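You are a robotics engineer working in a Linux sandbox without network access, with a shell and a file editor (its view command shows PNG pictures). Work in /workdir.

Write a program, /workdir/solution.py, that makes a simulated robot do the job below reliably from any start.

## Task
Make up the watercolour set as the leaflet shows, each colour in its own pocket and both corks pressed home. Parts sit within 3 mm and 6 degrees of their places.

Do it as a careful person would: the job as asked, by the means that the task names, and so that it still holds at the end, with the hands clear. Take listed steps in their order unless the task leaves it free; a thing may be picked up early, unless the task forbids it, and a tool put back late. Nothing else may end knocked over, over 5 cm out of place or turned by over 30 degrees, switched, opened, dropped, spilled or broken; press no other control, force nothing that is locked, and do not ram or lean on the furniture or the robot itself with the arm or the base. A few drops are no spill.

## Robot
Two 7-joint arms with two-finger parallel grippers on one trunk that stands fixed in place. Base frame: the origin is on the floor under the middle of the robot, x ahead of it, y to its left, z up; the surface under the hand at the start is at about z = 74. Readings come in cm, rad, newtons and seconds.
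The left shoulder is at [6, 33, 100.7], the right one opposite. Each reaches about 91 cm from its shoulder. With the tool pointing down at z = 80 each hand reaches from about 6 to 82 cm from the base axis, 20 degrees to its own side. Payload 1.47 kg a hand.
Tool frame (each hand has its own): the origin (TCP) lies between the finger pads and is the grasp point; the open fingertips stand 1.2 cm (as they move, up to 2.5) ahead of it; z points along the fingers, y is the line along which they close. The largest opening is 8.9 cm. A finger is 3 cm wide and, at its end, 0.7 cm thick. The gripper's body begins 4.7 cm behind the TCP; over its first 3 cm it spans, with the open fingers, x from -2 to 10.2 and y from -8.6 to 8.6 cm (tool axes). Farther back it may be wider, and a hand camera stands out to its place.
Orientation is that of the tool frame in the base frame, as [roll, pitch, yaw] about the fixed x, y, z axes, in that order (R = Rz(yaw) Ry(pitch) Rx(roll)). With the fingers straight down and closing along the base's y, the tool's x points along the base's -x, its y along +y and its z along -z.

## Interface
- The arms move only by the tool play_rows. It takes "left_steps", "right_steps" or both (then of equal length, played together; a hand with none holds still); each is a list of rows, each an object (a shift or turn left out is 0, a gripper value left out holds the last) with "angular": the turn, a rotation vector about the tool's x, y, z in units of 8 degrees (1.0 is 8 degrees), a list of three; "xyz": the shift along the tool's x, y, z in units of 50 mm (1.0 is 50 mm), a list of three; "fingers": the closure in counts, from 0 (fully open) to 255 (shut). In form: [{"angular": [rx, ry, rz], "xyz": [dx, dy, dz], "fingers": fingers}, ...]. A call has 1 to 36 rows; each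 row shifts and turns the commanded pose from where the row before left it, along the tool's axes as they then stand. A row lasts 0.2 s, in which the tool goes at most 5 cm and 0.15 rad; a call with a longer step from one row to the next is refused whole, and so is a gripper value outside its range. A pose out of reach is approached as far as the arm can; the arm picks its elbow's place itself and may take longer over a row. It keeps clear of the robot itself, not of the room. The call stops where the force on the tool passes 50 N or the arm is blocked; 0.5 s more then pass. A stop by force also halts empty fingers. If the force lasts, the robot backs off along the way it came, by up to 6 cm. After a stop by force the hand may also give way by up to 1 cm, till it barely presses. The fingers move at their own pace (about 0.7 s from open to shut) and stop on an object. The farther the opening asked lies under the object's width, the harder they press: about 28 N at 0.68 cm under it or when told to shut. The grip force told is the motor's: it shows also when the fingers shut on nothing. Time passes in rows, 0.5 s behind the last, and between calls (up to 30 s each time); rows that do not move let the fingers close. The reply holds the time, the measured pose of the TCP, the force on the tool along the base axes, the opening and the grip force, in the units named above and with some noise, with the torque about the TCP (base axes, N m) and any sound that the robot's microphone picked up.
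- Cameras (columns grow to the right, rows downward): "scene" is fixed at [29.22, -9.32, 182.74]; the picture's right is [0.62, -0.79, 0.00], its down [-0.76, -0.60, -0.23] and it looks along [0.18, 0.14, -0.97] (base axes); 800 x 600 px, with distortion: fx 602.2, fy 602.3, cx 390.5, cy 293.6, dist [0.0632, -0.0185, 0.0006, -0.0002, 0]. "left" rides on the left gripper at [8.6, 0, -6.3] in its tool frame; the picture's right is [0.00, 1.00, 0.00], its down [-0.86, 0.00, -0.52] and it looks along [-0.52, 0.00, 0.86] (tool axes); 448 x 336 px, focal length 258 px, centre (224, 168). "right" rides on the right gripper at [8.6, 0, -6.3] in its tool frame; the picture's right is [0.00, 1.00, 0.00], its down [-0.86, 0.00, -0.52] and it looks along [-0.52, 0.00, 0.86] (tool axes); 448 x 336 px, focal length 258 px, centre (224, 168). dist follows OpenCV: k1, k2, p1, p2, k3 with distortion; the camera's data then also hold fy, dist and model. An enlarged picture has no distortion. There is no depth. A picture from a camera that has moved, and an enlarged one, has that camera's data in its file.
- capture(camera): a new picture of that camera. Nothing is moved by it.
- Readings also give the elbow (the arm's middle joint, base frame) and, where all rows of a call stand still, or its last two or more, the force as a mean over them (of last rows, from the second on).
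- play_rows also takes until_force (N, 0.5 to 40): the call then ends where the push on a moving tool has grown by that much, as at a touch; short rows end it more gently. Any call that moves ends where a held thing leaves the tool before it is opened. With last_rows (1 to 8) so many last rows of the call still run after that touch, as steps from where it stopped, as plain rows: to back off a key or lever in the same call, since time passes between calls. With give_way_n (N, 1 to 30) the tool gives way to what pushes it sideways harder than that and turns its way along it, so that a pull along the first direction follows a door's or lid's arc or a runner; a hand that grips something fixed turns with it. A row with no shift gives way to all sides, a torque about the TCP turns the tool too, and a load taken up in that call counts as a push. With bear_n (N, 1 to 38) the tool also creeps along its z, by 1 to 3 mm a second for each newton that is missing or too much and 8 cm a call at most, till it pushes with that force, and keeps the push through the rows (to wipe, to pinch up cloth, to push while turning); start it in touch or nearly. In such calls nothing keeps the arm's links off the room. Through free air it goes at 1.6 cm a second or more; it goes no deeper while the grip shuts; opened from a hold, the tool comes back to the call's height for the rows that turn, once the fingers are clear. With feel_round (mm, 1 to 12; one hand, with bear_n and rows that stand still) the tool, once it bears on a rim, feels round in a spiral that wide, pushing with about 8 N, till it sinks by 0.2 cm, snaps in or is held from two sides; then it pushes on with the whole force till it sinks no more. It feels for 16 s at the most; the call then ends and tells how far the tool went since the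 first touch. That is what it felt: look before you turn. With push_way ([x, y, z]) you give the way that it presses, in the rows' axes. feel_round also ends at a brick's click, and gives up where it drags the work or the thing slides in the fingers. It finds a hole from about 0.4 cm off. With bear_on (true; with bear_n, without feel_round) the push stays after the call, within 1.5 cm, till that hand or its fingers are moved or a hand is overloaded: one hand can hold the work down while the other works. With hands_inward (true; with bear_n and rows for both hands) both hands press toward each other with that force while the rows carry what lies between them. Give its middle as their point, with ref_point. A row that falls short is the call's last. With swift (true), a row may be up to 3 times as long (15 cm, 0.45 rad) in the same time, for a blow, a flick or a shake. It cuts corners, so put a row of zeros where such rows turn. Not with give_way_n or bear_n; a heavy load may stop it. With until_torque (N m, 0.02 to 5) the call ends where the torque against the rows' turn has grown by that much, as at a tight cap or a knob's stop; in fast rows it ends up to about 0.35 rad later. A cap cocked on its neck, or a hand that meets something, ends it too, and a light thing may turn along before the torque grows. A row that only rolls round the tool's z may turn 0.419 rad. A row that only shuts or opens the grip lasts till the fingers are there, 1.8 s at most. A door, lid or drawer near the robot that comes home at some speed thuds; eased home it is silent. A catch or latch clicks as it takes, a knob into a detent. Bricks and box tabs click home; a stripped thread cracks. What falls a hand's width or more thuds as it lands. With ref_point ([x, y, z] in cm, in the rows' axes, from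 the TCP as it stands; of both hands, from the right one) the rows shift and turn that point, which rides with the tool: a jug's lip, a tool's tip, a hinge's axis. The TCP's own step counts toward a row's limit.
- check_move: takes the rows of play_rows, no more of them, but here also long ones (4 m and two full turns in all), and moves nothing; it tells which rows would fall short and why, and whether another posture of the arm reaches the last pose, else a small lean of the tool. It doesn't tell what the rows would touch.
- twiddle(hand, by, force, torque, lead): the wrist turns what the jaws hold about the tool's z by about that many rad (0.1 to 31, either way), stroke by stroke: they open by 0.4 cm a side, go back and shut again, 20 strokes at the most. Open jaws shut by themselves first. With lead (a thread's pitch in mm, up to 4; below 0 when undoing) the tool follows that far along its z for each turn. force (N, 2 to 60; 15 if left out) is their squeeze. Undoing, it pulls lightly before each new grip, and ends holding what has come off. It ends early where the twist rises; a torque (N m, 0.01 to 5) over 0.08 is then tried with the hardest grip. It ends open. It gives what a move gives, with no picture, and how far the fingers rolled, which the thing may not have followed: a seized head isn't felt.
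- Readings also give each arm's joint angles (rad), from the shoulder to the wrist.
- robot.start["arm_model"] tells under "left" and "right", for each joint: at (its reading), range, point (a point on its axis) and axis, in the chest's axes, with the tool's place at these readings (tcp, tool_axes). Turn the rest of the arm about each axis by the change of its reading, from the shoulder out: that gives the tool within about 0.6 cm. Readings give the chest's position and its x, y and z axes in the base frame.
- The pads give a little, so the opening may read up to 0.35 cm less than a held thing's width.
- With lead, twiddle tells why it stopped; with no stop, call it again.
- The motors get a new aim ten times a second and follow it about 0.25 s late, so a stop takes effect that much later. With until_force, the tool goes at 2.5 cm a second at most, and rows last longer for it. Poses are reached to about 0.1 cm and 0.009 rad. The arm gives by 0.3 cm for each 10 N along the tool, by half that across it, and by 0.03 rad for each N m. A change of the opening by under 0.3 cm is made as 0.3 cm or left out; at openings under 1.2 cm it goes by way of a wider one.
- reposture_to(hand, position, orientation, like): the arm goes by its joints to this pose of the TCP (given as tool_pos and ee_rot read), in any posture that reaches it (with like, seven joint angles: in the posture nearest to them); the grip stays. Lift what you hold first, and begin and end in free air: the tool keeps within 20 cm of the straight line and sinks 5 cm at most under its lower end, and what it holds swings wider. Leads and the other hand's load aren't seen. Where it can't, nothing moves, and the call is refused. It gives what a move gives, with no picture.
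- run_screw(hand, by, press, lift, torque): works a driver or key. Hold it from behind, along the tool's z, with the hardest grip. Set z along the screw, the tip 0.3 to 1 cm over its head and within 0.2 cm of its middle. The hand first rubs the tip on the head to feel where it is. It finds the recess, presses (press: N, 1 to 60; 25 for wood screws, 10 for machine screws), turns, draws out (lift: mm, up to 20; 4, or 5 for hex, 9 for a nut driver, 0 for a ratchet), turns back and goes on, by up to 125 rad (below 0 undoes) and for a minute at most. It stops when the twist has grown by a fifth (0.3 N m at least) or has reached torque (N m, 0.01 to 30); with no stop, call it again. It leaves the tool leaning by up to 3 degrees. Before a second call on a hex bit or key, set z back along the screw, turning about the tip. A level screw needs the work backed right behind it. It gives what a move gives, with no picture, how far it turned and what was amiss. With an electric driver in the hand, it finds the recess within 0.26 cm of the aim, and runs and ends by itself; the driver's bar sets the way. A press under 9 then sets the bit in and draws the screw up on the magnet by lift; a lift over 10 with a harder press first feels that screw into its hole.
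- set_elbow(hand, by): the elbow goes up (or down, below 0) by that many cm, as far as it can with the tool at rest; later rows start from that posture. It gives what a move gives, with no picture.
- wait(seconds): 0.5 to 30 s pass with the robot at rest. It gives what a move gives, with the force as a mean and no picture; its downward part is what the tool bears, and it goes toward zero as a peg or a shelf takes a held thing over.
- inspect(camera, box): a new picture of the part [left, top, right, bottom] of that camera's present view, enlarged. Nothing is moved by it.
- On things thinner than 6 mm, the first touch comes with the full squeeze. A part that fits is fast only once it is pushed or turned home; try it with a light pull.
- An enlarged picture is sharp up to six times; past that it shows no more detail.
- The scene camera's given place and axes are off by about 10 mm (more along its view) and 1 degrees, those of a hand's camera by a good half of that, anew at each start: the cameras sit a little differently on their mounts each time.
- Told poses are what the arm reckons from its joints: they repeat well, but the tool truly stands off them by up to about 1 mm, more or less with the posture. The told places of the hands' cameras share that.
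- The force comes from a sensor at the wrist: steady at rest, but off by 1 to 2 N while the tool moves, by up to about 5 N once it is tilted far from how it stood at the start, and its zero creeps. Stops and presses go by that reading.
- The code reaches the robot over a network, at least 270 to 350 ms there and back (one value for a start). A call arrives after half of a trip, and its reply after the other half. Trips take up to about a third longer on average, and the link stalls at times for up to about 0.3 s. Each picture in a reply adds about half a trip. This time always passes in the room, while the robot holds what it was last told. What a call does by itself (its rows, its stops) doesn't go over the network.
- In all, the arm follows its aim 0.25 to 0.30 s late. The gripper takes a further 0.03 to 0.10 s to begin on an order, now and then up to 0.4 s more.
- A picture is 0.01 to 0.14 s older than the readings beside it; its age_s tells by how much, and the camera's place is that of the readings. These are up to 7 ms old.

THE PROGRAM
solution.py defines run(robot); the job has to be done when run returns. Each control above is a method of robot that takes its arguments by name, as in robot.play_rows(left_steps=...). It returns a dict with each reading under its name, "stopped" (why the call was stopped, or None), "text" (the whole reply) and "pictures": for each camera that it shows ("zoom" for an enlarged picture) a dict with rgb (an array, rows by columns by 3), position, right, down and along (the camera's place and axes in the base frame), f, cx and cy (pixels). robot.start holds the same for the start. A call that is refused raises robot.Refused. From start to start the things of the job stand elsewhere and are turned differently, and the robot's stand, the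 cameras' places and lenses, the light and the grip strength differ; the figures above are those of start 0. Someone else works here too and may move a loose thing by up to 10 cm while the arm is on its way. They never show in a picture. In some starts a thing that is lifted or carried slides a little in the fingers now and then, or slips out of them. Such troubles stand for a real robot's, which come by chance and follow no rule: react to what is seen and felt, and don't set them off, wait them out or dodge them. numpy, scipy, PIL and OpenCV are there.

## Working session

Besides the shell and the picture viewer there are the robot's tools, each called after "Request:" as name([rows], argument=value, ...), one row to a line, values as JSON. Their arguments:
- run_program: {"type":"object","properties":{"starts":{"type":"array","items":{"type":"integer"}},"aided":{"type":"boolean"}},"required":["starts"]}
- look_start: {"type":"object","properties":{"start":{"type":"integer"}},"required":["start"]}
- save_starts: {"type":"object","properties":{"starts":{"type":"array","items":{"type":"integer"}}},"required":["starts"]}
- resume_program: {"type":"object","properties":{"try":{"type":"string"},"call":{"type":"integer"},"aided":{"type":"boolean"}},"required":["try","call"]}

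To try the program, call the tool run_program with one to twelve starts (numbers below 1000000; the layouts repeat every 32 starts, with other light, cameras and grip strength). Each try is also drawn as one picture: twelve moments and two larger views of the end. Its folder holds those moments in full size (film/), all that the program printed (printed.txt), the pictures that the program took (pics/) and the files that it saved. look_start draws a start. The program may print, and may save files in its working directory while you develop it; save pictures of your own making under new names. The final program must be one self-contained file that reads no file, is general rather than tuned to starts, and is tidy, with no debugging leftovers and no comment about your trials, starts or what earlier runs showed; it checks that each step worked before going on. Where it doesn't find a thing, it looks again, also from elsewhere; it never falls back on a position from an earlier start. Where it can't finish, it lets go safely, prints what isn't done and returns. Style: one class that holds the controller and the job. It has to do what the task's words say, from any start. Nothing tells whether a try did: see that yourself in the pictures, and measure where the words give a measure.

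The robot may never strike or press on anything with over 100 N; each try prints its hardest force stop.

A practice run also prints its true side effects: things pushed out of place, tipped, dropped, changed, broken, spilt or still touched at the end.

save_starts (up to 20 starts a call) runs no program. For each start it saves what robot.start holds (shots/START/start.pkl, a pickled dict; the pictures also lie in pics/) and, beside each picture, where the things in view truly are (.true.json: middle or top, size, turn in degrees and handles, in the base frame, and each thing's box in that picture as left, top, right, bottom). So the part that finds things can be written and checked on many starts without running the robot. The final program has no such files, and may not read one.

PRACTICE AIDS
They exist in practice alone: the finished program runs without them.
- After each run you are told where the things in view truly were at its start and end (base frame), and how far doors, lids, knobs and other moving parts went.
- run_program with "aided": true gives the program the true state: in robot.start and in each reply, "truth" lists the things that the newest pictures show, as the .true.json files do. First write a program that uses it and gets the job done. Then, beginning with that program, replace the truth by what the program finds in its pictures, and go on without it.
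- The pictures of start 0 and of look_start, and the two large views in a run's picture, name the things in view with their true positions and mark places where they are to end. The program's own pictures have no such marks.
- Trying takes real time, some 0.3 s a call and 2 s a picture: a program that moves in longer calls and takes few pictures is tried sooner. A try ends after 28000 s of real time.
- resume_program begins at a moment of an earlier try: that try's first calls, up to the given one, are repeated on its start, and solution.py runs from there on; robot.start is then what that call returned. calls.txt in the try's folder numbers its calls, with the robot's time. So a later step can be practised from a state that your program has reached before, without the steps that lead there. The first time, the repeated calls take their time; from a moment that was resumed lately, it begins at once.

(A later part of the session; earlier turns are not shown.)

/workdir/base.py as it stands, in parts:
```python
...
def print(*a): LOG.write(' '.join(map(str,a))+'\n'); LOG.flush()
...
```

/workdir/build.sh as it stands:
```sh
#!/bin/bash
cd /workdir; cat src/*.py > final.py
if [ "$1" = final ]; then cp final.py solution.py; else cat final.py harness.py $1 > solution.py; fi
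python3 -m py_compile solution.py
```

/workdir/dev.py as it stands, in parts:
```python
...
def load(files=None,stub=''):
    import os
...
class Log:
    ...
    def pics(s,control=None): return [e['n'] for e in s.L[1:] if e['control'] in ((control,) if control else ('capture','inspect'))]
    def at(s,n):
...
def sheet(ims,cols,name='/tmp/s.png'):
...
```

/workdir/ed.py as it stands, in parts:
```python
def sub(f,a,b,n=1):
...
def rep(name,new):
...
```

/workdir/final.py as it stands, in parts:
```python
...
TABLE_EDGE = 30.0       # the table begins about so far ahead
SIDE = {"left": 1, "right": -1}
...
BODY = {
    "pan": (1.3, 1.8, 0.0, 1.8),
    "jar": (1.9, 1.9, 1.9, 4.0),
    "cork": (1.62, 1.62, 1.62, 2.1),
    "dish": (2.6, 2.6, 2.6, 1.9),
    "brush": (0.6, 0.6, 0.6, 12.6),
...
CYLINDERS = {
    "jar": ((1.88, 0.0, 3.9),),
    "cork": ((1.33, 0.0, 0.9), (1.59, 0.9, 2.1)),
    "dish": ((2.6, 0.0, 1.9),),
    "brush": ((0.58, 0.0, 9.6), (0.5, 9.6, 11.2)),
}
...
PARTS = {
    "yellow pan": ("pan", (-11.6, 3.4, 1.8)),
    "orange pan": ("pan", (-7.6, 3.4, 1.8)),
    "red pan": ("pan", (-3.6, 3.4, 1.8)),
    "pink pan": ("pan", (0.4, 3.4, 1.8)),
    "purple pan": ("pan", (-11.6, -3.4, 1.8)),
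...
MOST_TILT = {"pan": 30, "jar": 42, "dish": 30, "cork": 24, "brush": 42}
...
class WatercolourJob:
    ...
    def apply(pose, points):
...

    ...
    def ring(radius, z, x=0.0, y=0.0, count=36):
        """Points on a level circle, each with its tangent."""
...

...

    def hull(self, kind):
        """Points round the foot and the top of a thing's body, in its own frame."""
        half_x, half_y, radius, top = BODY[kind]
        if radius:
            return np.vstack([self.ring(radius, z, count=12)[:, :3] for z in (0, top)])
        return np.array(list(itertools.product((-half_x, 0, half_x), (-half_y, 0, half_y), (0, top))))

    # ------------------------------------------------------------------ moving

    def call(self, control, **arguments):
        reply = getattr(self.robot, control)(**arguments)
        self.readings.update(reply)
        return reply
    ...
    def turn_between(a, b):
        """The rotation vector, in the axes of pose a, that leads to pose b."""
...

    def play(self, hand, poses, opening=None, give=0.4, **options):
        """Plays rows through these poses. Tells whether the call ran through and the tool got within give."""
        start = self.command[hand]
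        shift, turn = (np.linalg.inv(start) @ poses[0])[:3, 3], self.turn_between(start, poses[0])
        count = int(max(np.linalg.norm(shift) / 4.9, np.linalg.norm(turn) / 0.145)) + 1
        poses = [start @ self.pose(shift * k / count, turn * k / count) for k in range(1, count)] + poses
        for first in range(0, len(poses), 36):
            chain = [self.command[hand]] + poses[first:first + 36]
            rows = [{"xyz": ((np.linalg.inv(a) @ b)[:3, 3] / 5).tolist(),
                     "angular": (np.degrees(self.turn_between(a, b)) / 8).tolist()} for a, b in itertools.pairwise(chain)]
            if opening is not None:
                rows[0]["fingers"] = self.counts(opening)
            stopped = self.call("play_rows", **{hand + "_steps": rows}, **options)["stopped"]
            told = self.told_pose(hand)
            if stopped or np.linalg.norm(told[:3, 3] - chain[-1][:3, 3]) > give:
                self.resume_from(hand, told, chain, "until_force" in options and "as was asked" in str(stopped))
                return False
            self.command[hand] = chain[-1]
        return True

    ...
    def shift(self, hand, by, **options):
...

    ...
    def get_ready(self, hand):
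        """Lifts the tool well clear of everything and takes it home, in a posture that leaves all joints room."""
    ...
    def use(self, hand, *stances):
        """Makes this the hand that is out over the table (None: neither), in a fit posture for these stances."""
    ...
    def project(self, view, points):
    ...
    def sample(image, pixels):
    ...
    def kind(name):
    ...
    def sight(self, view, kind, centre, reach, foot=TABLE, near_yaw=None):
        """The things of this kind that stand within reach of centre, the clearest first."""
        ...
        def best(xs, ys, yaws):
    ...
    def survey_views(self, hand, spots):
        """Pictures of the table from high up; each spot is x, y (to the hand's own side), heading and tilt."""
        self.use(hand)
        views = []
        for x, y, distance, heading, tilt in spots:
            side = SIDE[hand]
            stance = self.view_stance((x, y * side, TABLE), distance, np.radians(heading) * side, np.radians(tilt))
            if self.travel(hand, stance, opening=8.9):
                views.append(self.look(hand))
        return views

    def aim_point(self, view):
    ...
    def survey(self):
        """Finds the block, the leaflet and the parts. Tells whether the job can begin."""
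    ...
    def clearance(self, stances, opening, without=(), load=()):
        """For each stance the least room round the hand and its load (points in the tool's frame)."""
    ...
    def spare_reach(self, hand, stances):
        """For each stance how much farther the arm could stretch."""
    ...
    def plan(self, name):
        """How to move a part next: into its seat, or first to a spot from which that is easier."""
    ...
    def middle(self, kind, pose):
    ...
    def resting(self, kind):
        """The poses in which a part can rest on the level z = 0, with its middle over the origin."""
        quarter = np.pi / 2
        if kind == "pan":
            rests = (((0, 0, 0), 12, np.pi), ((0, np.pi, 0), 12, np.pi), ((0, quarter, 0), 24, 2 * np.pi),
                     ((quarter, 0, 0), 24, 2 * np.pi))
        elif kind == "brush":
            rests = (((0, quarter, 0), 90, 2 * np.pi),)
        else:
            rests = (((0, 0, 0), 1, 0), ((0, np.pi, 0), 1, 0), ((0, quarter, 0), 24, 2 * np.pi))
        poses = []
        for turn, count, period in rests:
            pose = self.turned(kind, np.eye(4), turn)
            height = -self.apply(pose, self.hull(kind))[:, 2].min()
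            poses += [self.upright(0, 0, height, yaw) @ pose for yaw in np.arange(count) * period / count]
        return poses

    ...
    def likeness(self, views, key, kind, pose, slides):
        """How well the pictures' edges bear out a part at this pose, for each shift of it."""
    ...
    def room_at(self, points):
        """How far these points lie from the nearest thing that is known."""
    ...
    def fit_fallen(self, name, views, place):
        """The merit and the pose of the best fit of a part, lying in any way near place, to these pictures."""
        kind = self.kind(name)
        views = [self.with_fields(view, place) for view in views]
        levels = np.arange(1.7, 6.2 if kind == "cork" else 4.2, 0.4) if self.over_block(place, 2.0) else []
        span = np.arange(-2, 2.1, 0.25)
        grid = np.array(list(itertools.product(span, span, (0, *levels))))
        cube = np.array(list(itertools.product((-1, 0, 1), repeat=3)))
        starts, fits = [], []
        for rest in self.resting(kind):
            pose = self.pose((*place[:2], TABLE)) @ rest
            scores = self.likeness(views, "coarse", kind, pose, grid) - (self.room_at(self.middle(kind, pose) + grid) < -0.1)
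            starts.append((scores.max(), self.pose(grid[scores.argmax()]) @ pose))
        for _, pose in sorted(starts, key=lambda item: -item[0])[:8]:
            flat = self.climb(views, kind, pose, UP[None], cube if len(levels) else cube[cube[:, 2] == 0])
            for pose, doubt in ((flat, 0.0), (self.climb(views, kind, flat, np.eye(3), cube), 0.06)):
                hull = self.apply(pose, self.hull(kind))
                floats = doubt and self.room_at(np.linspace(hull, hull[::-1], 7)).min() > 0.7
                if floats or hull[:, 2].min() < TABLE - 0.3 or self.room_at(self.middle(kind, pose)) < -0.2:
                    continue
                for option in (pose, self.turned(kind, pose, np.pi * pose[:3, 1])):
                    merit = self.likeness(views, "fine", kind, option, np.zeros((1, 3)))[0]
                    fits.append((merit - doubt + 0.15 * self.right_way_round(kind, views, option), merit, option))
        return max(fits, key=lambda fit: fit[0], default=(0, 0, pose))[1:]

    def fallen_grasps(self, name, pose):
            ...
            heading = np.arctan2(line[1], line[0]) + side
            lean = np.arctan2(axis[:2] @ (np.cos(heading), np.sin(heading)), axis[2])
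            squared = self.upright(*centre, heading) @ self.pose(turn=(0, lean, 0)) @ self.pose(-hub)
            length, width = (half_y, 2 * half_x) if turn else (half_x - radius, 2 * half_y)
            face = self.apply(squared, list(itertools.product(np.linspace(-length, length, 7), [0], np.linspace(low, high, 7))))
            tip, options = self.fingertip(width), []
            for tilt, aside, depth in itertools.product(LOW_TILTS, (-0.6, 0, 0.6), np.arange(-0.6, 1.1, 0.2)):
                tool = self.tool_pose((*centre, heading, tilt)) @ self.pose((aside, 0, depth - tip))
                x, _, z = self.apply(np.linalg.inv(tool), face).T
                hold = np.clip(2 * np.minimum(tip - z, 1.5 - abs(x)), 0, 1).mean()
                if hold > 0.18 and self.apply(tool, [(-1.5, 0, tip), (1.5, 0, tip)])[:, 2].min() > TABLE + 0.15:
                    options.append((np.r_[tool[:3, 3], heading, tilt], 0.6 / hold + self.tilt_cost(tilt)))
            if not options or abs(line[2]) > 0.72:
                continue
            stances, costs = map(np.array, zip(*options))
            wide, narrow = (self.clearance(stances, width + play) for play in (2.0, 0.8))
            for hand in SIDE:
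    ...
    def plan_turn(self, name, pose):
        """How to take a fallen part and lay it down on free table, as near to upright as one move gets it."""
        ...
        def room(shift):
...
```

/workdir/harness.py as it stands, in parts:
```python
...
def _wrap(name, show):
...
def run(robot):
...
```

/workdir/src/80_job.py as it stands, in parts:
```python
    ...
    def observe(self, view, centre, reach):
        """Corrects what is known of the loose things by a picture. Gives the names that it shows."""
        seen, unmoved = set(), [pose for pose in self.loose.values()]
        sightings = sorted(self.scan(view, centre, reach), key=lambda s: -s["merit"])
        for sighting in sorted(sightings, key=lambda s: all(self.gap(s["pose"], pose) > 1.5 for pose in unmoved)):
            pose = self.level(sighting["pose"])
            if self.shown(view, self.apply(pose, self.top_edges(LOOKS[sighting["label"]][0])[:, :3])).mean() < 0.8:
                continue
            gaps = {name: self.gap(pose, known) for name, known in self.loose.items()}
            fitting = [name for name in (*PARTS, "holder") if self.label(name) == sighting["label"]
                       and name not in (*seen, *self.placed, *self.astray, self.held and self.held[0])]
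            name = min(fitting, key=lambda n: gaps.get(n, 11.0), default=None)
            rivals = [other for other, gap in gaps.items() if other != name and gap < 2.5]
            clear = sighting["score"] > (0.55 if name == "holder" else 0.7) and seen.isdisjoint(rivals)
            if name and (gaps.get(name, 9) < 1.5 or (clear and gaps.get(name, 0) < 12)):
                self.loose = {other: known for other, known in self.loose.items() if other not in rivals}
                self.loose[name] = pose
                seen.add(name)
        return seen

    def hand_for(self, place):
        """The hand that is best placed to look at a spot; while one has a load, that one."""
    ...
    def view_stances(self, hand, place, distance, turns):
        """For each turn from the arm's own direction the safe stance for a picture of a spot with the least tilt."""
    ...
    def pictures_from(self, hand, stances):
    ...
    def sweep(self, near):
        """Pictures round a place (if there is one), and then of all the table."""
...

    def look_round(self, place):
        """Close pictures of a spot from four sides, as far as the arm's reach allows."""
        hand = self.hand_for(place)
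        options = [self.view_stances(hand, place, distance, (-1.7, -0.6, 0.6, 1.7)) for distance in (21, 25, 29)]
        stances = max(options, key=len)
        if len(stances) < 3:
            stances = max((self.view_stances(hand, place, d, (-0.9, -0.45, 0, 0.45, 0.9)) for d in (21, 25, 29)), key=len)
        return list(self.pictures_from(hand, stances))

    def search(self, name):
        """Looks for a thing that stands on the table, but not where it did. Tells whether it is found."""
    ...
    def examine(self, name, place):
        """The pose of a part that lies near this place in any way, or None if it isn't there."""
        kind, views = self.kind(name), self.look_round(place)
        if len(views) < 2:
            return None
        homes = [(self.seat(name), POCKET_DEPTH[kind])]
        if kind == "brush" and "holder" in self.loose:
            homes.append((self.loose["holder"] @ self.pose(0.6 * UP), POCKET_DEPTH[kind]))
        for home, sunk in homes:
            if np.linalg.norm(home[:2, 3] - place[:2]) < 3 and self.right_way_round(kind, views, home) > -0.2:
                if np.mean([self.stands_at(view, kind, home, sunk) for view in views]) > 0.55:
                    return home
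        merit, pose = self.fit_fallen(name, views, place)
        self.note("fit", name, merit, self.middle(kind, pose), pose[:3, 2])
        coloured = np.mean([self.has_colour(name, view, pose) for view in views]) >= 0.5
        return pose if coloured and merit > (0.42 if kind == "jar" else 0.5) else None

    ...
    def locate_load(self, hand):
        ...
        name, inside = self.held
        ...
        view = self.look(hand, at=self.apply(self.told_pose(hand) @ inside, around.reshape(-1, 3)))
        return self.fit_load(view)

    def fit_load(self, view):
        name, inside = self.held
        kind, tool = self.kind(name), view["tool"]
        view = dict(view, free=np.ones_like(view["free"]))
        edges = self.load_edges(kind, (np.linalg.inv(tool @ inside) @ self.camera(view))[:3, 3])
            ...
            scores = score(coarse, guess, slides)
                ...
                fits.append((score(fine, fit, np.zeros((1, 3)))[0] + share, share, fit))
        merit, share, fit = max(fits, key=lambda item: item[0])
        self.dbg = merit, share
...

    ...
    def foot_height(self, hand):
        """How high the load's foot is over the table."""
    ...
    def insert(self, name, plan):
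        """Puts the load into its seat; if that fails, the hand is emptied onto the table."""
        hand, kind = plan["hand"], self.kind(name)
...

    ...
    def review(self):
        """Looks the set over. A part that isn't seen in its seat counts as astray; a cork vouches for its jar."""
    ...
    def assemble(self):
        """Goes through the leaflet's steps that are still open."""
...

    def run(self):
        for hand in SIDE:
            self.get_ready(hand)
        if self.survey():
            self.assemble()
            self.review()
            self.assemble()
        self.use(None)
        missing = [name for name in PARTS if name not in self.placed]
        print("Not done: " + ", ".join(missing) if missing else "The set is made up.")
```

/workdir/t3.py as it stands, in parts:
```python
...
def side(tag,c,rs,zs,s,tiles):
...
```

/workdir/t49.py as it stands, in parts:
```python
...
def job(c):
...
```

```bash
cd /workdir && cat harness.py ed.py; cp -r src src_v020; grep -n "note(\|dbg" src/*.py | cut -c1-160; awk 'length>120{print FILENAME": "FNR": "length}' src/*.py | wc -l; python3 -m pyflakes final.py 2>&1 | head; python3 -m pylint --version 2>&1 | head -1
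```

```text
import pickle, time, traceback
np.set_printoptions(suppress=True, precision=2, linewidth=200)
_LOG = open('out.txt', 'w')
_NM = {'yellow': 'yellow pan', 'orange': 'orange pan', 'red': 'red pan', 'pink': 'pink pan', 'purple': 'purple pan', 'blue': 'blue pan', 'green': 'green pan', 'black': 'black pan', 'teal': 'teal jar', 'grey': 'grey jar', 'mixing': 'dish', 'drilled': 'holder', 'wash': 'brush', 'cork': 'cork', 'beech': 'block', 'leaflet': 'leaflet'}
def _f(a):
    if isinstance(a, (float, np.floating)): return f'{a:.2f}'
    if isinstance(a, np.ndarray) and a.shape == (4, 4): return f'<{a[0,3]:.2f} {a[1,3]:.2f} {a[2,3]:.2f} y{np.degrees(np.arctan2(a[1,0],a[0,0])):.1f} t{np.degrees(np.arccos(min(1,abs(a[2,2])))):.1f}>'
    if isinstance(a, dict): return '{' + ' '.join(f'{k}:{_f(v)}' for k, v in a.items() if k not in ('view', 'traced')) + '}'
    if isinstance(a, (tuple, list)): return '(' + ' '.join(map(_f, a)) + ')'
    return str(a)
class Dev(WatercolourJob):
    def __init__(self, robot):
        self.log = []; self.truth = {}; self.n = 0; self.depth = 0; self.npic = 0
        super().__init__(robot); self.take_truth(robot.start)
        self.log.append(dict(control='start', reply=robot.start))
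    def take_truth(self, reply):
        corks = []
        for t in reply.get('truth') or []:
            k = _NM.get(t['name'].split()[0], t['name'])
            if k == 'cork': corks.append(t)
            else: self.truth[k] = t
        if corks: self.truth['corks'] = corks
    def tr(self, name):
        ts = self.truth.get('corks', []) if name in CORKED else [self.truth[name]] if name in self.truth else []
        return ' | '.join(f"T{t['centre']} y{t['yaw']} t{t['tilt']} z{t['foot_top_z']}" for t in ts)
    def note(self, *a):
        _LOG.write(f"[{self.n} {self.readings['t']:.0f}s] " + '  ' * self.depth + ' '.join(map(_f, a)) + '\n'); _LOG.flush()
    def state(self):
        return {k: pickle.loads(pickle.dumps(v)) for k, v in vars(self).items() if k not in ('robot', 'log', 'readings', 'truth')}
    def call(self, control, **a):
        st = self.state() if control in ('capture', 'inspect') else None
        self.n += 1
        try: r = super().call(control, **a)
        except Exception as e:
            self.n -= 1; self.note('REFUSED', control, e); raise
        self.take_truth(r)
        rec = dict(r)
        if r.get('pictures'):
            rec['pictures'] = {k: dict(p, rgb=cv2.imencode('.png', p['rgb'])[1]) for k, p in r['pictures'].items()}
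        self.log.append(dict(control=control, args=a, reply=rec, state=st, n=self.n))
        if r.get('stopped') and 'until_force' not in a: self.note('STOP', control, r['stopped'])
        if 'bear_n' in a: self.note('BEAR', r['text'].split('\n')[0][:300])
        return r
    def save(self):
        pickle.dump(self.log, open('log.pkl', 'wb'))
def _wrap(name, show):
    base = getattr(WatercolourJob, name, None)
    if base is None: return
    def f(self, *a, **k):
        self.depth += 1
        try: r = base(self, *a, **k)
        finally: self.depth -= 1
        s = show(self, r, *a, **k)
        if s is not None: self.note(name, *s)
        return r
    setattr(Dev, name, f)
def _survey(s, r):
    s.note('cpu', time.process_time()); s.note('block', s.block, s.tr('block')); s.note('leaflet', s.leaflet, s.tr('leaflet'))
    for h in SIDE: s.note(h, s.mount_error[h][:3, 3], Rotation.from_matrix(s.mount_error[h][:3, :3]).as_rotvec() * 100, s.table_colour.get(h))
    for n in (*PARTS, 'holder'): s.note(n, s.loose.get(n), s.tr(n))
    return ()
_wrap('survey', _survey)
_wrap('plan', lambda s, r, n, *a: (n, r))
_wrap('pick', lambda s, r, n, p: (n, r, s.opening(p['hand']), s.held))
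_wrap('travel', lambda s, r, h, g, *a, **k: None if r else ('FAILED', h, np.array(g), s.stance[h], s.readings[h + '_joint angles']))
_wrap('observe', lambda s, r, *a: [(n, s.loose[n], s.tr(n)) for n in r])
_wrap('search', lambda s, r, n: (n, r))
_wrap('search_block', lambda s, r: (r, s.block))
_wrap('locate_block', lambda s, r, *a: (r, s.block, s.tr('block')))
_wrap('locate_load', lambda s, r, h: (r, s.held[1][:3, 3], s.held[1][:3, :3].round(3).tolist()[0], s.told_pose(h) @ s.held[1], s.tr(s.held[0])) if s.held else (r,))
_wrap('locate_seat', lambda s, r, n, *a: (r, s.apply(np.linalg.inv(s.block), r)) if r is not None else (r,))
_wrap('insert', lambda s, r, n, p: (n, n in s.placed, s.tr(n)))
_wrap('set_down', lambda s, r, n, *a: (n, r, s.tr(n)))
_wrap('take', lambda s, r, n, h, *a: (n, r, s.opening(h)))
_wrap('examine', lambda s, r, n, p: (n, p, None if r is None else (s.middle(s.kind(n), r), r[:3, 2]), s.tr(n)))
_wrap('retrieve', lambda s, r, n: (n, r, time.process_time()))
_wrap('drag', lambda s, r, n, p: (n, r))
_wrap('put_aside', lambda s, r, n, p: (n,))
_wrap('holding', lambda s, r, h: None if r else ('LOST', s.opening(h)))
_wrap('get_ready', lambda s, r, h: (h, s.readings[h + '_joint angles']))
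def run(robot):
    job = Dev(robot)
    try: job.run()
    except Exception: job.note(traceback.format_exc()); print(traceback.format_exc()[-600:])
    job.note('cpu', time.process_time()); job.save()
def sub(f,a,b,n=1):
    import glob
    f=glob.glob(f'/workdir/src/{f}*.py')[0] if not f.endswith('.py') else f
    s=open(f).read(); assert s.count(a)>=1,(f,a); assert s.count(a)==n,(f,a,s.count(a)); open(f,'w').write(s.replace(a,b))
def rep(name,new):
    "replace a method by name"
    import glob,re
    for f in glob.glob('/workdir/src/*.py'):
        s=open(f).read()
        m=re.search(r'(    @staticmethod\n)?    def '+name+r'\(.*?(?=\n    (def |@|# ---)|\Z)',s,re.S)
        if m:
            t=s[:m.start()]+(new.strip('\n')+'\n' if new else '')+s[m.end()+(0 if new else 1):]
            open(f,'w').write(t);return
    raise KeyError(name)
src/40_motion.py:166:                self.note("reposture", now)
src/80_job.py:86:        self.note("fit", name, merit, self.middle(kind, pose), pose[:3, 2])
src/80_job.py:101:                self.note("spots", [(s, p) for s, p in doubtful[:4]])
src/80_job.py:136:        self.dbg2 = share
src/80_job.py:185:        self.dbg = merit, share
src/80_job.py:206:        self.note("stands?", self.gap(fit, pose), share)
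src/80_job.py:326:        self.note("bearing", self.upright(0, 0, 0, -self.stance[hand][3])[:3, :3] @ (np.cross(UP, moment) / max(force[2], 3.0)), self.upright(
src/80_job.py:340:            self.note("lowered", name, 0.0, short)
src/80_job.py:400:            self.note("pressed", name, short, stance[4], self.readings[hand + "_contact_force"])
src/80_job.py:410:        self.note("drag plan", plan)
src/80_job.py:444:        self.note("turn plan", plan)
src/80_job.py:480:    def note(self, *a):
src/80_job.py:498:        self.note("review", doubtful)
13
python3.13: No module named pyflakes
python3.13: No module named pylint
```

```bash
cd /workdir && python3 - <<'E'
import re,glob
from ed import *
for f in glob.glob('src/*.py'):
    s=open(f).read()
    s=re.sub(r'^ *self\.note\(.*\n','',s,flags=re.M)
    s=re.sub(r'^ *self\.dbg2? = .*\n','',s,flags=re.M)
    open(f,'w').write(s)
rep('note','')
sub('10','"cork": ((1.33, 0.0, 0.9), (1.59, 0.9, 2.1)),','"cork": ((1.15, 0.0, 0.9), (1.59, 0.9, 2.1)),')
rep('hull','''
    def hull(self, kind):
        """Points round the foot and the top of a thing's body, in its own frame."""
        half_x, half_y, radius, top = BODY[kind]
        if not radius:
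            return np.array(list(itertools.product((-half_x, 0, half_x), (-half_y, 0, half_y), (0, top))))
        foot = [(radius, 0)]
        if kind == "cork":
            (neck, _, shoulder), _ = CYLINDERS[kind]
            foot = [(neck, 0), (radius, shoulder)]
        return np.vstack([self.ring(*size, count=12)[:, :3] for size in (*foot, (radius, top))])
''')
sub('75','''((0, quarter, 0), 24, 2 * np.pi))
        poses = []''','''((0, quarter, 0), 24, 2 * np.pi))
        if kind == "cork":      # on the rims of its neck and its head
            rests += (((0, 1.08, 0), 24, 2 * np.pi),)
        poses = []''')
sub('80','''merit > (0.42 if kind == "jar" else 0.5) else None''','''merit > {"jar": 0.42, "cork": 0.45}.get(kind, 0.5) else None''')
E
cat > t50.py <<'E'
from t49 import *
for c in cases:
    J=job(c)
    mer,P=J.fit_fallen(c['name'],c['V'],c['place'])
    print(c['run'],c['n'],'%.2f %s t%3.0f'%(mer,J.middle('cork',P).round(1),np.degrees(np.arccos(np.clip(P[2,2],-1,1)))),'T',c['t'] and (c['t']['centre'],c['t']['tilt']),flush=True)
    if c['t'] and c['t']['tilt']>20:
        J.loose.pop(c['name'],None);p=J.plan_turn(c['name'],P);print('   turn',p and (p['hand'],p['stance'],p['goal'],round(p['cost'],1)))
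E
python3 t50.py; awk 'length>120{print FILENAME": "FNR": "$0}' src/*.py
```

```text
014_start0 986 0.76 [66.9 -5.4 75. ] t  0 T ([66.8, -5.4, 75.0], 0)
015_start28 456 0.77 [ 49.3 -30.7  75. ] t  0 T []
015_start30 495 0.78 [77.7 -2.7 75. ] t  0 T []
015_start30 514 0.74 [49.9 -4.  75. ] t  0 T []
018_start10 429 0.52 [51.5 -4.6 78.8] t  0 T ([51.5, -4.6, 78.7], 0)
018_start10 449 0.77 [40.9  4.2 75. ] t  0 T ([41.0, 4.4, 75.0], 0)
018_start10 491 0.74 [ 50.8 -45.2  75. ] t  0 T ([50.8, -45.2, 75.0], 0)
018_start12 391 0.74 [ 69.5 -30.8  75. ] t180 T ([69.5, -30.9, 75.0], 180)
   turn ('right', array([ 69.83, -31.34,  77.06,  -1.05,  -0.47]), array([ 41.47, -24.35,  77.04,  -1.26,   0.79]), np.float64(24.6))
018_start12 412 0.79 [ 41.1 -23.1  75. ] t  0 T ([41.1, -23.1, 75.0], 0)
018_start13 452 0.33 [ 52.7 -20.2  76.7] t 62 T []
018_start13 462 0.41 [ 52.9 -26.7  76.8] t167 T []
018_start13 470 0.47 [ 57.6 -22.2  77.6] t180 T ([57.7, -22.2, 77.6], 180)
   turn None
018_start13 486 0.20 [ 47.7 -23.2  76.9] t 62 T []
018_start13 693 0.30 [ 49.8 -27.1  77.4] t 90 T []
018_start13 703 0.29 [ 51.1 -17.2  81.6] t 62 T []
018_start13 711 0.28 [ 51.  -12.1  80.4] t 62 T []
018_start13 723 0.37 [ 48.7 -26.1  77.4] t 90 T []
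018_start6 393 0.69 [ 45.6 -18.8  75.1] t  0 T ([45.7, -18.8, 75.0], 0)
020_start14 411 0.77 [ 67.  -43.9  75. ] t  0 T ([67.0, -44.0, 75.0], 0)
020_start15 445 0.55 [ 79.9 -25.5  75.5] t 62 T ([79.9, -25.5, 75.5], 61)
   turn ('right', array([ 79.21, -26.73,  77.01,   1.05,   0.68]), array([ 55.62, -32.87,  77.08,  -1.43,  -0.37]), np.float64(2.7))
020_start15 468 0.44 [ 79.5 -25.9  75. ] t  0 T ([79.4, -25.6, 75.6], 90)
   turn ('right', array([ 78.72, -25.87,  76.84,  -0.  ,   0.16]), array([ 55.45, -31.62,  76.84,  -1.43,   0.16]), np.float64(1.9))
020_start15 502 0.72 [ 79.  -28.6  75. ] t180 T ([79.0, -28.7, 75.0], 180)
   turn ('right', array([ 78.88, -28.37,  77.1 ,   2.09,  -0.37]), array([ 55.26, -30.28,  77.03,  -1.43,   0.79]), np.float64(28.7))
020_start15 521 0.71 [ 79.1 -28.6  75. ] t180 T []
src/40_motion.py: 48:                      "angular": (np.degrees(self.turn_between(a, b)) / 8).tolist()} for a, b in itertools.pairwise(chain)]
src/60_find.py: 79:         sightings = [s for kind in ("pan", "jar", "cork", "dish", "holder") for s in self.sight(view, kind, centre, reach)]
src/70_plan.py: 116:         for turn, tilt in itertools.product(turns, np.radians(np.arange(0, MOST_TILT[kind] + 1 if for_seat else 55, 6))):
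src/75_fallen.py: 133:             scores = self.likeness(views, "coarse", kind, pose, grid) - (self.room_at(self.middle(kind, pose) + grid) < -0.1)
src/75_fallen.py: 148:         """The ways in which a hand can take a part that lies at this pose; upright is the tilt that would stand it up."""
src/75_fallen.py: 165:             face = self.apply(squared, list(itertools.product(np.linspace(-length, length, 7), [0], np.linspace(low, high, 7))))
src/75_fallen.py: 202:                 cost = 0.05 * np.linalg.norm(spot[:2] - near[:2]) + abs(abs(offset) - 1.45) + 0.2 * max(5 - spare, 0) ** 2
src/75_fallen.py: 234:             grasp = {"turn": None, "tilt": tilt, "height": z - 1.5 * abs(np.sin(tilt)), "ahead": x, "width": plan["width"]}
src/75_fallen.py: 237:                 plans.append(dict(plan, cost=plan["cost"] + cost + 2 * tilt ** 2, grasp=grasp, put_heading=heading, goal=None))
src/75_fallen.py: 258:                 free = (room(shift / 3) > np.minimum(room(0), 0.3) - 0.15).all() and hull[:, 0].min() + shift[0] > TABLE_EDGE + 3
src/80_job.py: 61:             stances = max((self.view_stances(hand, place, d, (-0.9, -0.45, 0, 0.45, 0.9)) for d in (21, 25, 29)), key=len)
src/80_job.py: 67:         if any(name in self.observe(view, self.aim_point(view), 26) for view in self.sweep(None if last is None else last[:3, 3])):
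```

```bash
cd /workdir && ls shots | tr '\n' ' '; ls shots/3 shots/3/pics; python3 - <<'E'
import json,glob
print(open(glob.glob('/workdir/shots/3/pics/*scene*.true.json')[0]).read()[:900])
E
```

```text
0 1 10 11 12 13 14 15 16 17 18 19 2 20 21 22 23 24 25 26 27 28 29 3 30 31 4 5 6 7 8 9 shots/3:
pics
start.pkl

shots/3/pics:
000_left.json
000_left.png
000_left.true.json
000_right.json
000_right.png
000_right.true.json
000_scene.json
000_scene.png
000_scene.true.json
{"time_s": 0.0, "things": [{"name": "beech paint block", "centre": [46.9, -7.3, 76.1], "size": [30.0, 14.0, 4.2], "yaw": -94.0, "tilt": 0, "foot_top_z": [74.0, 78.2], "box": [365, 241, 488, 358]}, {"name": "yellow paint pan", "centre": [58.1, 39.5, 74.9], "size": [2.6, 3.6, 1.8], "yaw": -65.0, "tilt": 0, "foot_top_z": [74.0, 75.8], "box": [260, 425, 280, 442]}, {"name": "orange paint pan", "centre": [62.3, 2.1, 74.9], "size": [2.6, 3.6, 1.8], "yaw": 164.0, "tilt": 0, "foot_top_z": [74.0, 75.8], "box": [340, 285, 359, 304]}, {"name": "red paint pan", "centre": [60.5, 18.0, 74.9], "size": [2.6, 3.6, 1.8], "yaw": 165.0, "tilt": 0, "foot_top_z": [74.0, 75.8], "box": [308, 340, 327, 360]}, {"name": "pink paint pan", "centre": [42.5, 16.7, 74.9], "size": [2.6, 3.6, 1.8], "yaw": -26.0, "tilt": 0, "foot_top_z": [74.0, 75.8], "box": [380, 372, 400, 393]}, {"name": "purple paint pan", "centre": [7
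```

```bash
cd /workdir && python3 - <<'E'
from ed import *
sub('75','''            scores = self.likeness(views, "coarse", kind, pose, grid) - (self.room_at(self.middle(kind, pose) + grid) < -0.1)
            starts.append((scores.max(), self.pose(grid[scores.argmax()]) @ pose))
        for _, pose in sorted(starts, key=lambda item: -item[0])[:8]:
''','''            scores = self.likeness(views, "coarse", kind, pose, grid)
            scores -= self.room_at(self.middle(kind, pose) + grid) < -0.1
            starts.append((scores.max(), self.pose(grid[scores.argmax()]) @ pose))
        starts = [pose for _, pose in sorted(starts, key=lambda item: -item[0])]
        leans = [round(pose[2, 2], 1) for pose in starts]
        for pose in (pose for k, pose in enumerate(starts) if k < 8 or leans[:k].count(leans[k]) < 3):
''')
sub('75','''        starts, fits = [], []
''','''        guesses, fits = [], []
''')
sub('75','starts.append((scores.max()','guesses.append((scores.max()')
sub('75','starts = [pose for _, pose in sorted(starts,','guesses = [pose for _, pose in sorted(guesses,')
sub('75','for pose in starts]','for pose in guesses]')
sub('75','enumerate(starts)','enumerate(guesses)')
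sub('40','''            rows = [{"xyz": ((np.linalg.inv(a) @ b)[:3, 3] / 5).tolist(),
                     "angular": (np.degrees(self.turn_between(a, b)) / 8).tolist()} for a, b in itertools.pairwise(chain)]
''','''            rows = [{"xyz": ((np.linalg.inv(a) @ b)[:3, 3] / 5).tolist(),
                     "angular": (np.degrees(self.turn_between(a, b)) / 8).tolist()}
                    for a, b in itertools.pairwise(chain)]
''')
sub('60','''        sightings = [s for kind in ("pan", "jar", "cork", "dish", "holder") for s in self.sight(view, kind, centre, reach)]
''','''        sightings = [sighting for kind in ("pan", "jar", "cork", "dish", "holder")
                     for sighting in self.sight(view, kind, centre, reach)]
''')
sub('70','''        for turn, tilt in itertools.product(turns, np.radians(np.arange(0, MOST_TILT[kind] + 1 if for_seat else 55, 6))):
''','''        tilts = np.radians(np.arange(0, MOST_TILT[kind] + 1 if for_seat else 55, 6))
        for turn, tilt in itertools.product(turns, tilts):
''')
sub('75','''"""The ways in which a hand can take a part that lies at this pose; upright is the tilt that would stand it up."""''','''"""The ways to take a part that lies at this pose; upright is the tilt that would stand it up."""''')
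sub('75','''            face = self.apply(squared, list(itertools.product(np.linspace(-length, length, 7), [0], np.linspace(low, high, 7))))
''','''            face = [(x, 0, z) for x in np.linspace(-length, length, 7) for z in np.linspace(low, high, 7)]
''')
sub('75','self.apply(np.linalg.inv(tool), face).T','self.apply(np.linalg.inv(tool) @ squared, face).T')
sub('75','''                cost = 0.05 * np.linalg.norm(spot[:2] - near[:2]) + abs(abs(offset) - 1.45) + 0.2 * max(5 - spare, 0) ** 2
                options.append((cost, tuple(spot), heading))
''','''                cost = 0.05 * np.linalg.norm(spot[:2] - near[:2]) + abs(abs(offset) - 1.45)
                options.append((cost + 0.2 * max(5 - spare, 0) ** 2, tuple(spot), heading))
''')
sub('75','''            grasp = {"turn": None, "tilt": tilt, "height": z - 1.5 * abs(np.sin(tilt)), "ahead": x, "width": plan["width"]}
''','''            grasp = {"turn": None, "tilt": tilt, "height": z - 1.5 * abs(np.sin(tilt)), "ahead": x,
                     "width": plan["width"]}
''')
sub('75','''                plans.append(dict(plan, cost=plan["cost"] + cost + 2 * tilt ** 2, grasp=grasp, put_heading=heading, goal=None))
''','''                cost += plan["cost"] + 2 * tilt ** 2
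                plans.append(dict(plan, cost=cost, grasp=grasp, put_heading=heading, goal=None))
''')
sub('75','''                free = (room(shift / 3) > np.minimum(room(0), 0.3) - 0.15).all() and hull[:, 0].min() + shift[0] > TABLE_EDGE + 3
                if free and self.clearance(way, 0.0, (name,)).min() > 0.1 and self.spare_reach(hand, way).min() > 0:
''','''                free = (room(shift / 3) > np.minimum(room(0), 0.3) - 0.15).all()
                free = free and hull[:, 0].min() + shift[0] > TABLE_EDGE + 3
                if free and self.clearance(way, 0.0, (name,)).min() > 0.1 and self.spare_reach(hand, way).min() > 0:
''')
rep('look_round','''
    def look_round(self, place):
        """Close pictures of a spot from all round; where the arm's reach is too short, from the near side."""
        hand = self.hand_for(place)
        for turns in ((-1.7, -0.6, 0.6, 1.7), (-0.9, -0.45, 0, 0.45, 0.9)):
            stances = max((self.view_stances(hand, place, distance, turns) for distance in (21, 25, 29)), key=len)
            if len(stances) > 2:
                break
        return list(self.pictures_from(hand, stances))
''')
sub('80','''        if any(name in self.observe(view, self.aim_point(view), 26) for view in self.sweep(None if last is None else last[:3, 3])):
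            return True
''','''        views = self.sweep(None if last is None else last[:3, 3])
        if any(name in self.observe(view, self.aim_point(view), 26) for view in views):
            return True
''')
sub('80','''[pose for pose in self.loose.values()]''','list(self.loose.values())')
sub('80','''        return self.fit_load(view)

    def fit_load(self, view):
        name, inside = self.held
''','''        return self.fit_load(view)

    def fit_load(self, view):
        """Fits the load to a picture of it, trying all the ways in which it can have slid."""
        name, inside = self.held
''')
sub('80','merit, share, fit = max(fits','_, share, fit = max(fits')
sub('80','''        """Puts the load into its seat; if that fails, the hand is emptied onto the table."""''','''        """Puts the load into its seat and checks it there; if it won't go in, it is stood on the table."""''')
sub('80','''    def run(self):
        for hand in SIDE:
            self.get_ready(hand)
        if self.survey():
            self.assemble()
            self.review()
            self.assemble()
        self.use(None)
        missing''','''    def run(self):
        try:
            for hand in SIDE:
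                self.get_ready(hand)
            if self.survey():
                self.assemble()
                self.review()
                self.assemble()
            self.use(None)
        except self.robot.Refused as refusal:
            print(f"A move was refused: {refusal}")
        missing''')
sub('60','''each spot is x, y (to the hand's own side), heading and tilt."""''','''each spot is x, y (to the hand's side), distance, heading and tilt."""''')
sub('harness.py',"_wrap('drag',","""_wrap('fit_fallen', lambda s, r, n, *a: (n, r[0], s.middle(s.kind(n), r[1]), r[1][:3, 2]))
_wrap('plan_drag', lambda s, r, *a: (r,))
_wrap('plan_turn', lambda s, r, *a: (r,))
_wrap('is_seated', lambda s, r, v, n: None if r else (n, r))
_wrap('unseat', lambda s, r, n: (n,))
_wrap('lower_in', lambda s, r, n, h: (n, r, s.held and s.foot_height(h) - PARTS[n][1][2]))
_wrap('bearing_point', lambda s, r, h: (r,))
_wrap('press_home', lambda s, r, n, h: (n, r))
_wrap('drag',""")
E
awk 'length>120{print FILENAME": "FNR": "$0}' src/*.py; python3 t50.py | grep -A1 "020_start15\|018_start12"
python3 - <<'E'
import json,cv2,numpy as np
ims=[]
for k in range(32):
    t=[x for x in json.load(open(f'/workdir/shots/{k}/pics/000_scene.true.json'))['things'] if 'leaflet' in x['name']]
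    im=cv2.imread(f'/workdir/shots/{k}/pics/000_scene.png')
    if not t: ims.append(np.zeros((230,230,3),np.uint8));continue
    l,u,r,b=t[0]['box'];ims.append(cv2.resize(im[max(u,0):b,max(l,0):r],(230,230),interpolation=cv2.INTER_CUBIC))
cv2.imwrite('/tmp/s.png',np.vstack([np.hstack(ims[i:i+8]) for i in range(0,32,8)]))
E
```

```text
018_start12 391 0.74 [ 69.5 -30.8  75. ] t180 T ([69.5, -30.9, 75.0], 180)
   turn ('right', array([ 69.83, -31.34,  77.06,  -1.05,  -0.47]), array([ 41.47, -24.35,  77.04,  -1.26,   0.79]), np.float64(24.6))
018_start12 412 0.79 [ 41.1 -23.1  75. ] t  0 T ([41.1, -23.1, 75.0], 0)
018_start13 452 0.33 [ 52.7 -20.2  76.7] t 62 T []
--
020_start15 445 0.55 [ 79.9 -25.5  75.5] t 62 T ([79.9, -25.5, 75.5], 61)
   turn ('right', array([ 79.21, -26.73,  77.01,   1.05,   0.68]), array([ 55.62, -32.87,  77.08,  -1.43,  -0.37]), np.float64(2.7))
020_start15 468 0.53 [ 79.4 -25.6  75.6] t 90 T ([79.4, -25.6, 75.6], 90)
   turn None
020_start15 502 0.72 [ 79.  -28.6  75. ] t180 T ([79.0, -28.7, 75.0], 180)
   turn ('right', array([ 78.88, -28.37,  77.1 ,   2.09,  -0.37]), array([ 55.26, -30.28,  77.03,  -1.43,   0.79]), np.float64(28.7))
020_start15 521 0.71 [ 79.1 -28.6  75. ] t180 T []
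```

View /tmp/s.png

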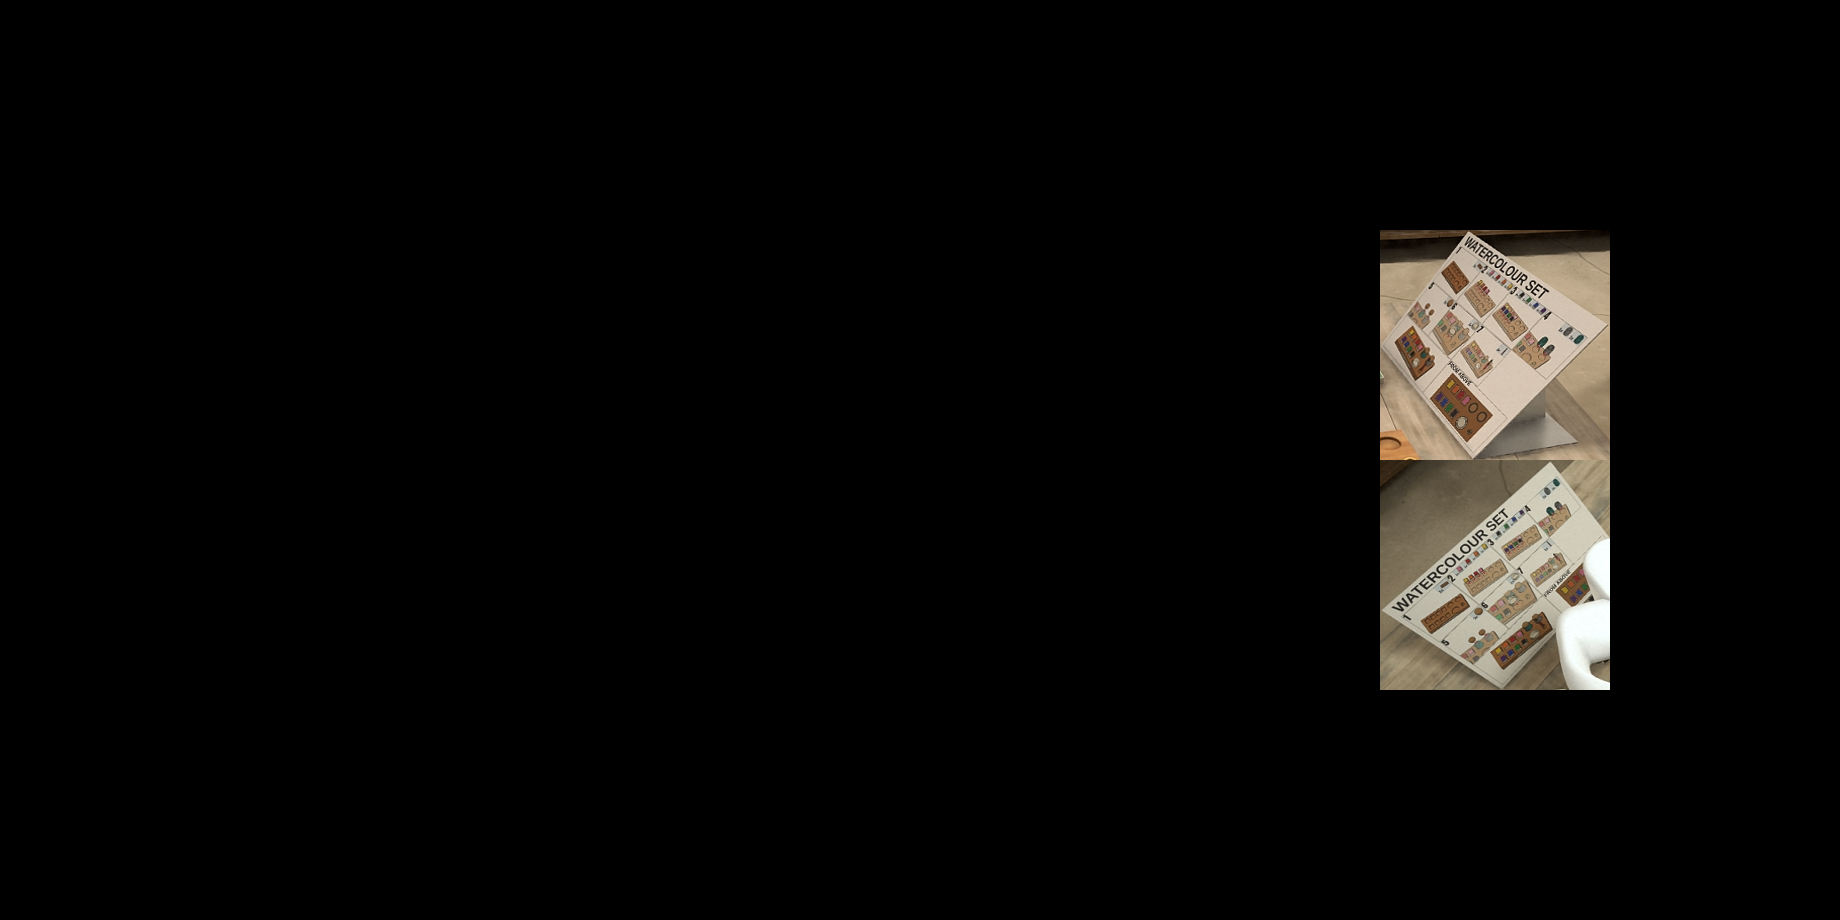

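```bash
cd /workdir && cat > t51.py <<'E'
from dev import *
import os
m=load();ims=[];seen=set()
for f in sorted(glob.glob('runs/*/log.pkl'))[::-1]:
    run=f.split('/')[1];k=int(run.split('start')[1])
    if k%32 in seen or int(run[:3])<10: continue
    try:
        G=Log(run,m);ps=G.pics('capture');J,_=G.at(ps[22])
    except Exception as e: continue
    if J.leaflet is None: continue
    y,z=np.meshgrid(np.linspace(3,-21,230),np.linspace(10,0,110))
    W=J.apply(J.leaflet,np.stack([z*.505,y,z],-1));best=None
    for n in ps[:20]:
        _,v=G.at(n);px=J.project(v,W);s=J.sample(v['free'],px).mean();sc=np.ptp(px[55,:,0])
        if best is None or (round(s,1),sc)>best[0]: best=((round(s,1),sc),J.sample(v['rgb'],px))
    im=best[1].copy();cv2.putText(im,str(k),(200,20),0,.6,(255,0,0),2);ims.append(im);seen.add(k%32);del G
sheet(ims,6);print(sorted(seen))
E
python3 t51.py
```

```text
[0, 1, 2, 3, 4, 5, 6, 7, 8, 9, 10, 11, 12, 13, 14, 15, 16, 17, 18, 19, 20, 21, 22, 23, 24, 25, 26, 28, 30]
```

View /tmp/s.png

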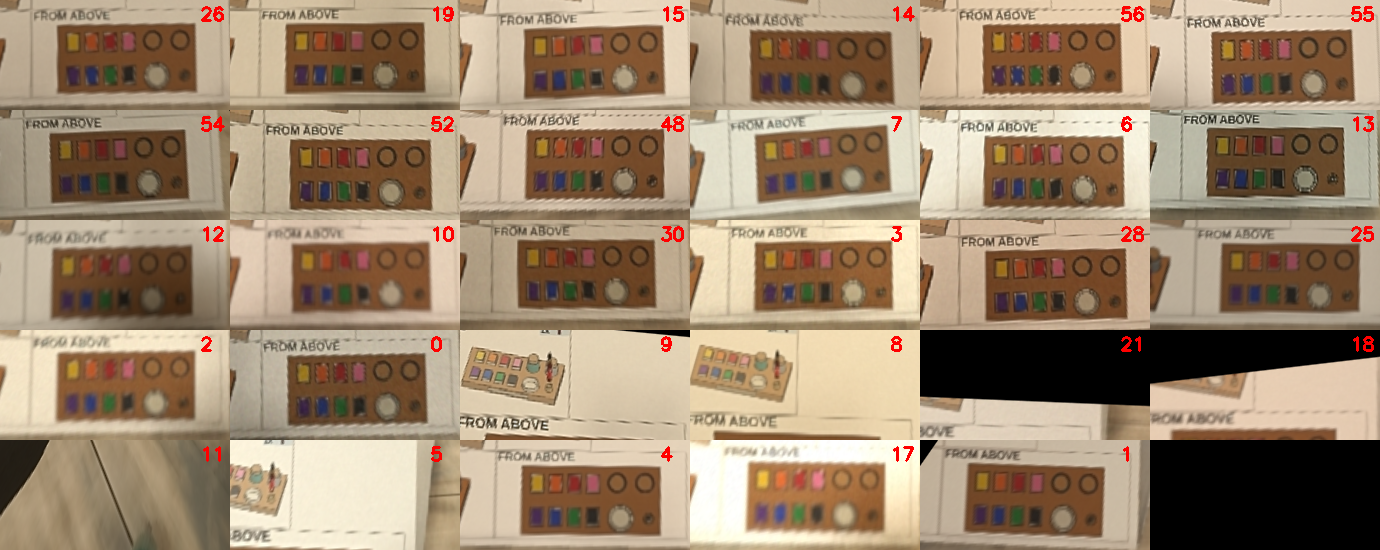

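```bash
cd /workdir && ./build.sh && cat sm.sh && df -h /workdir | tail -1
```

```text
#!/bin/bash
# short summary of runs
for r in "$@"; do echo "== $r"; grep -E "FAILED|LOST|STOP|REFUSED|NOT SEATED|False|search|put_aside|set_down|Error|None$| None T|NOTE" runs/$r/out.txt | grep -v "brush None" | cut -c1-${W:-200}; grep -E "lowered|pressed" runs/$r/out.txt | awk '{printf "%s ", $0}' | sed -E 's/\[[0-9]+ [0-9]+s\] +//g; s/lowered //g; s/ pan//g; s/\([^)]*\)//g; s/ 0.00 / /g; s/  +/ /g'; echo; done
/dev/vda        252G  4.1G   78G   5% /
```

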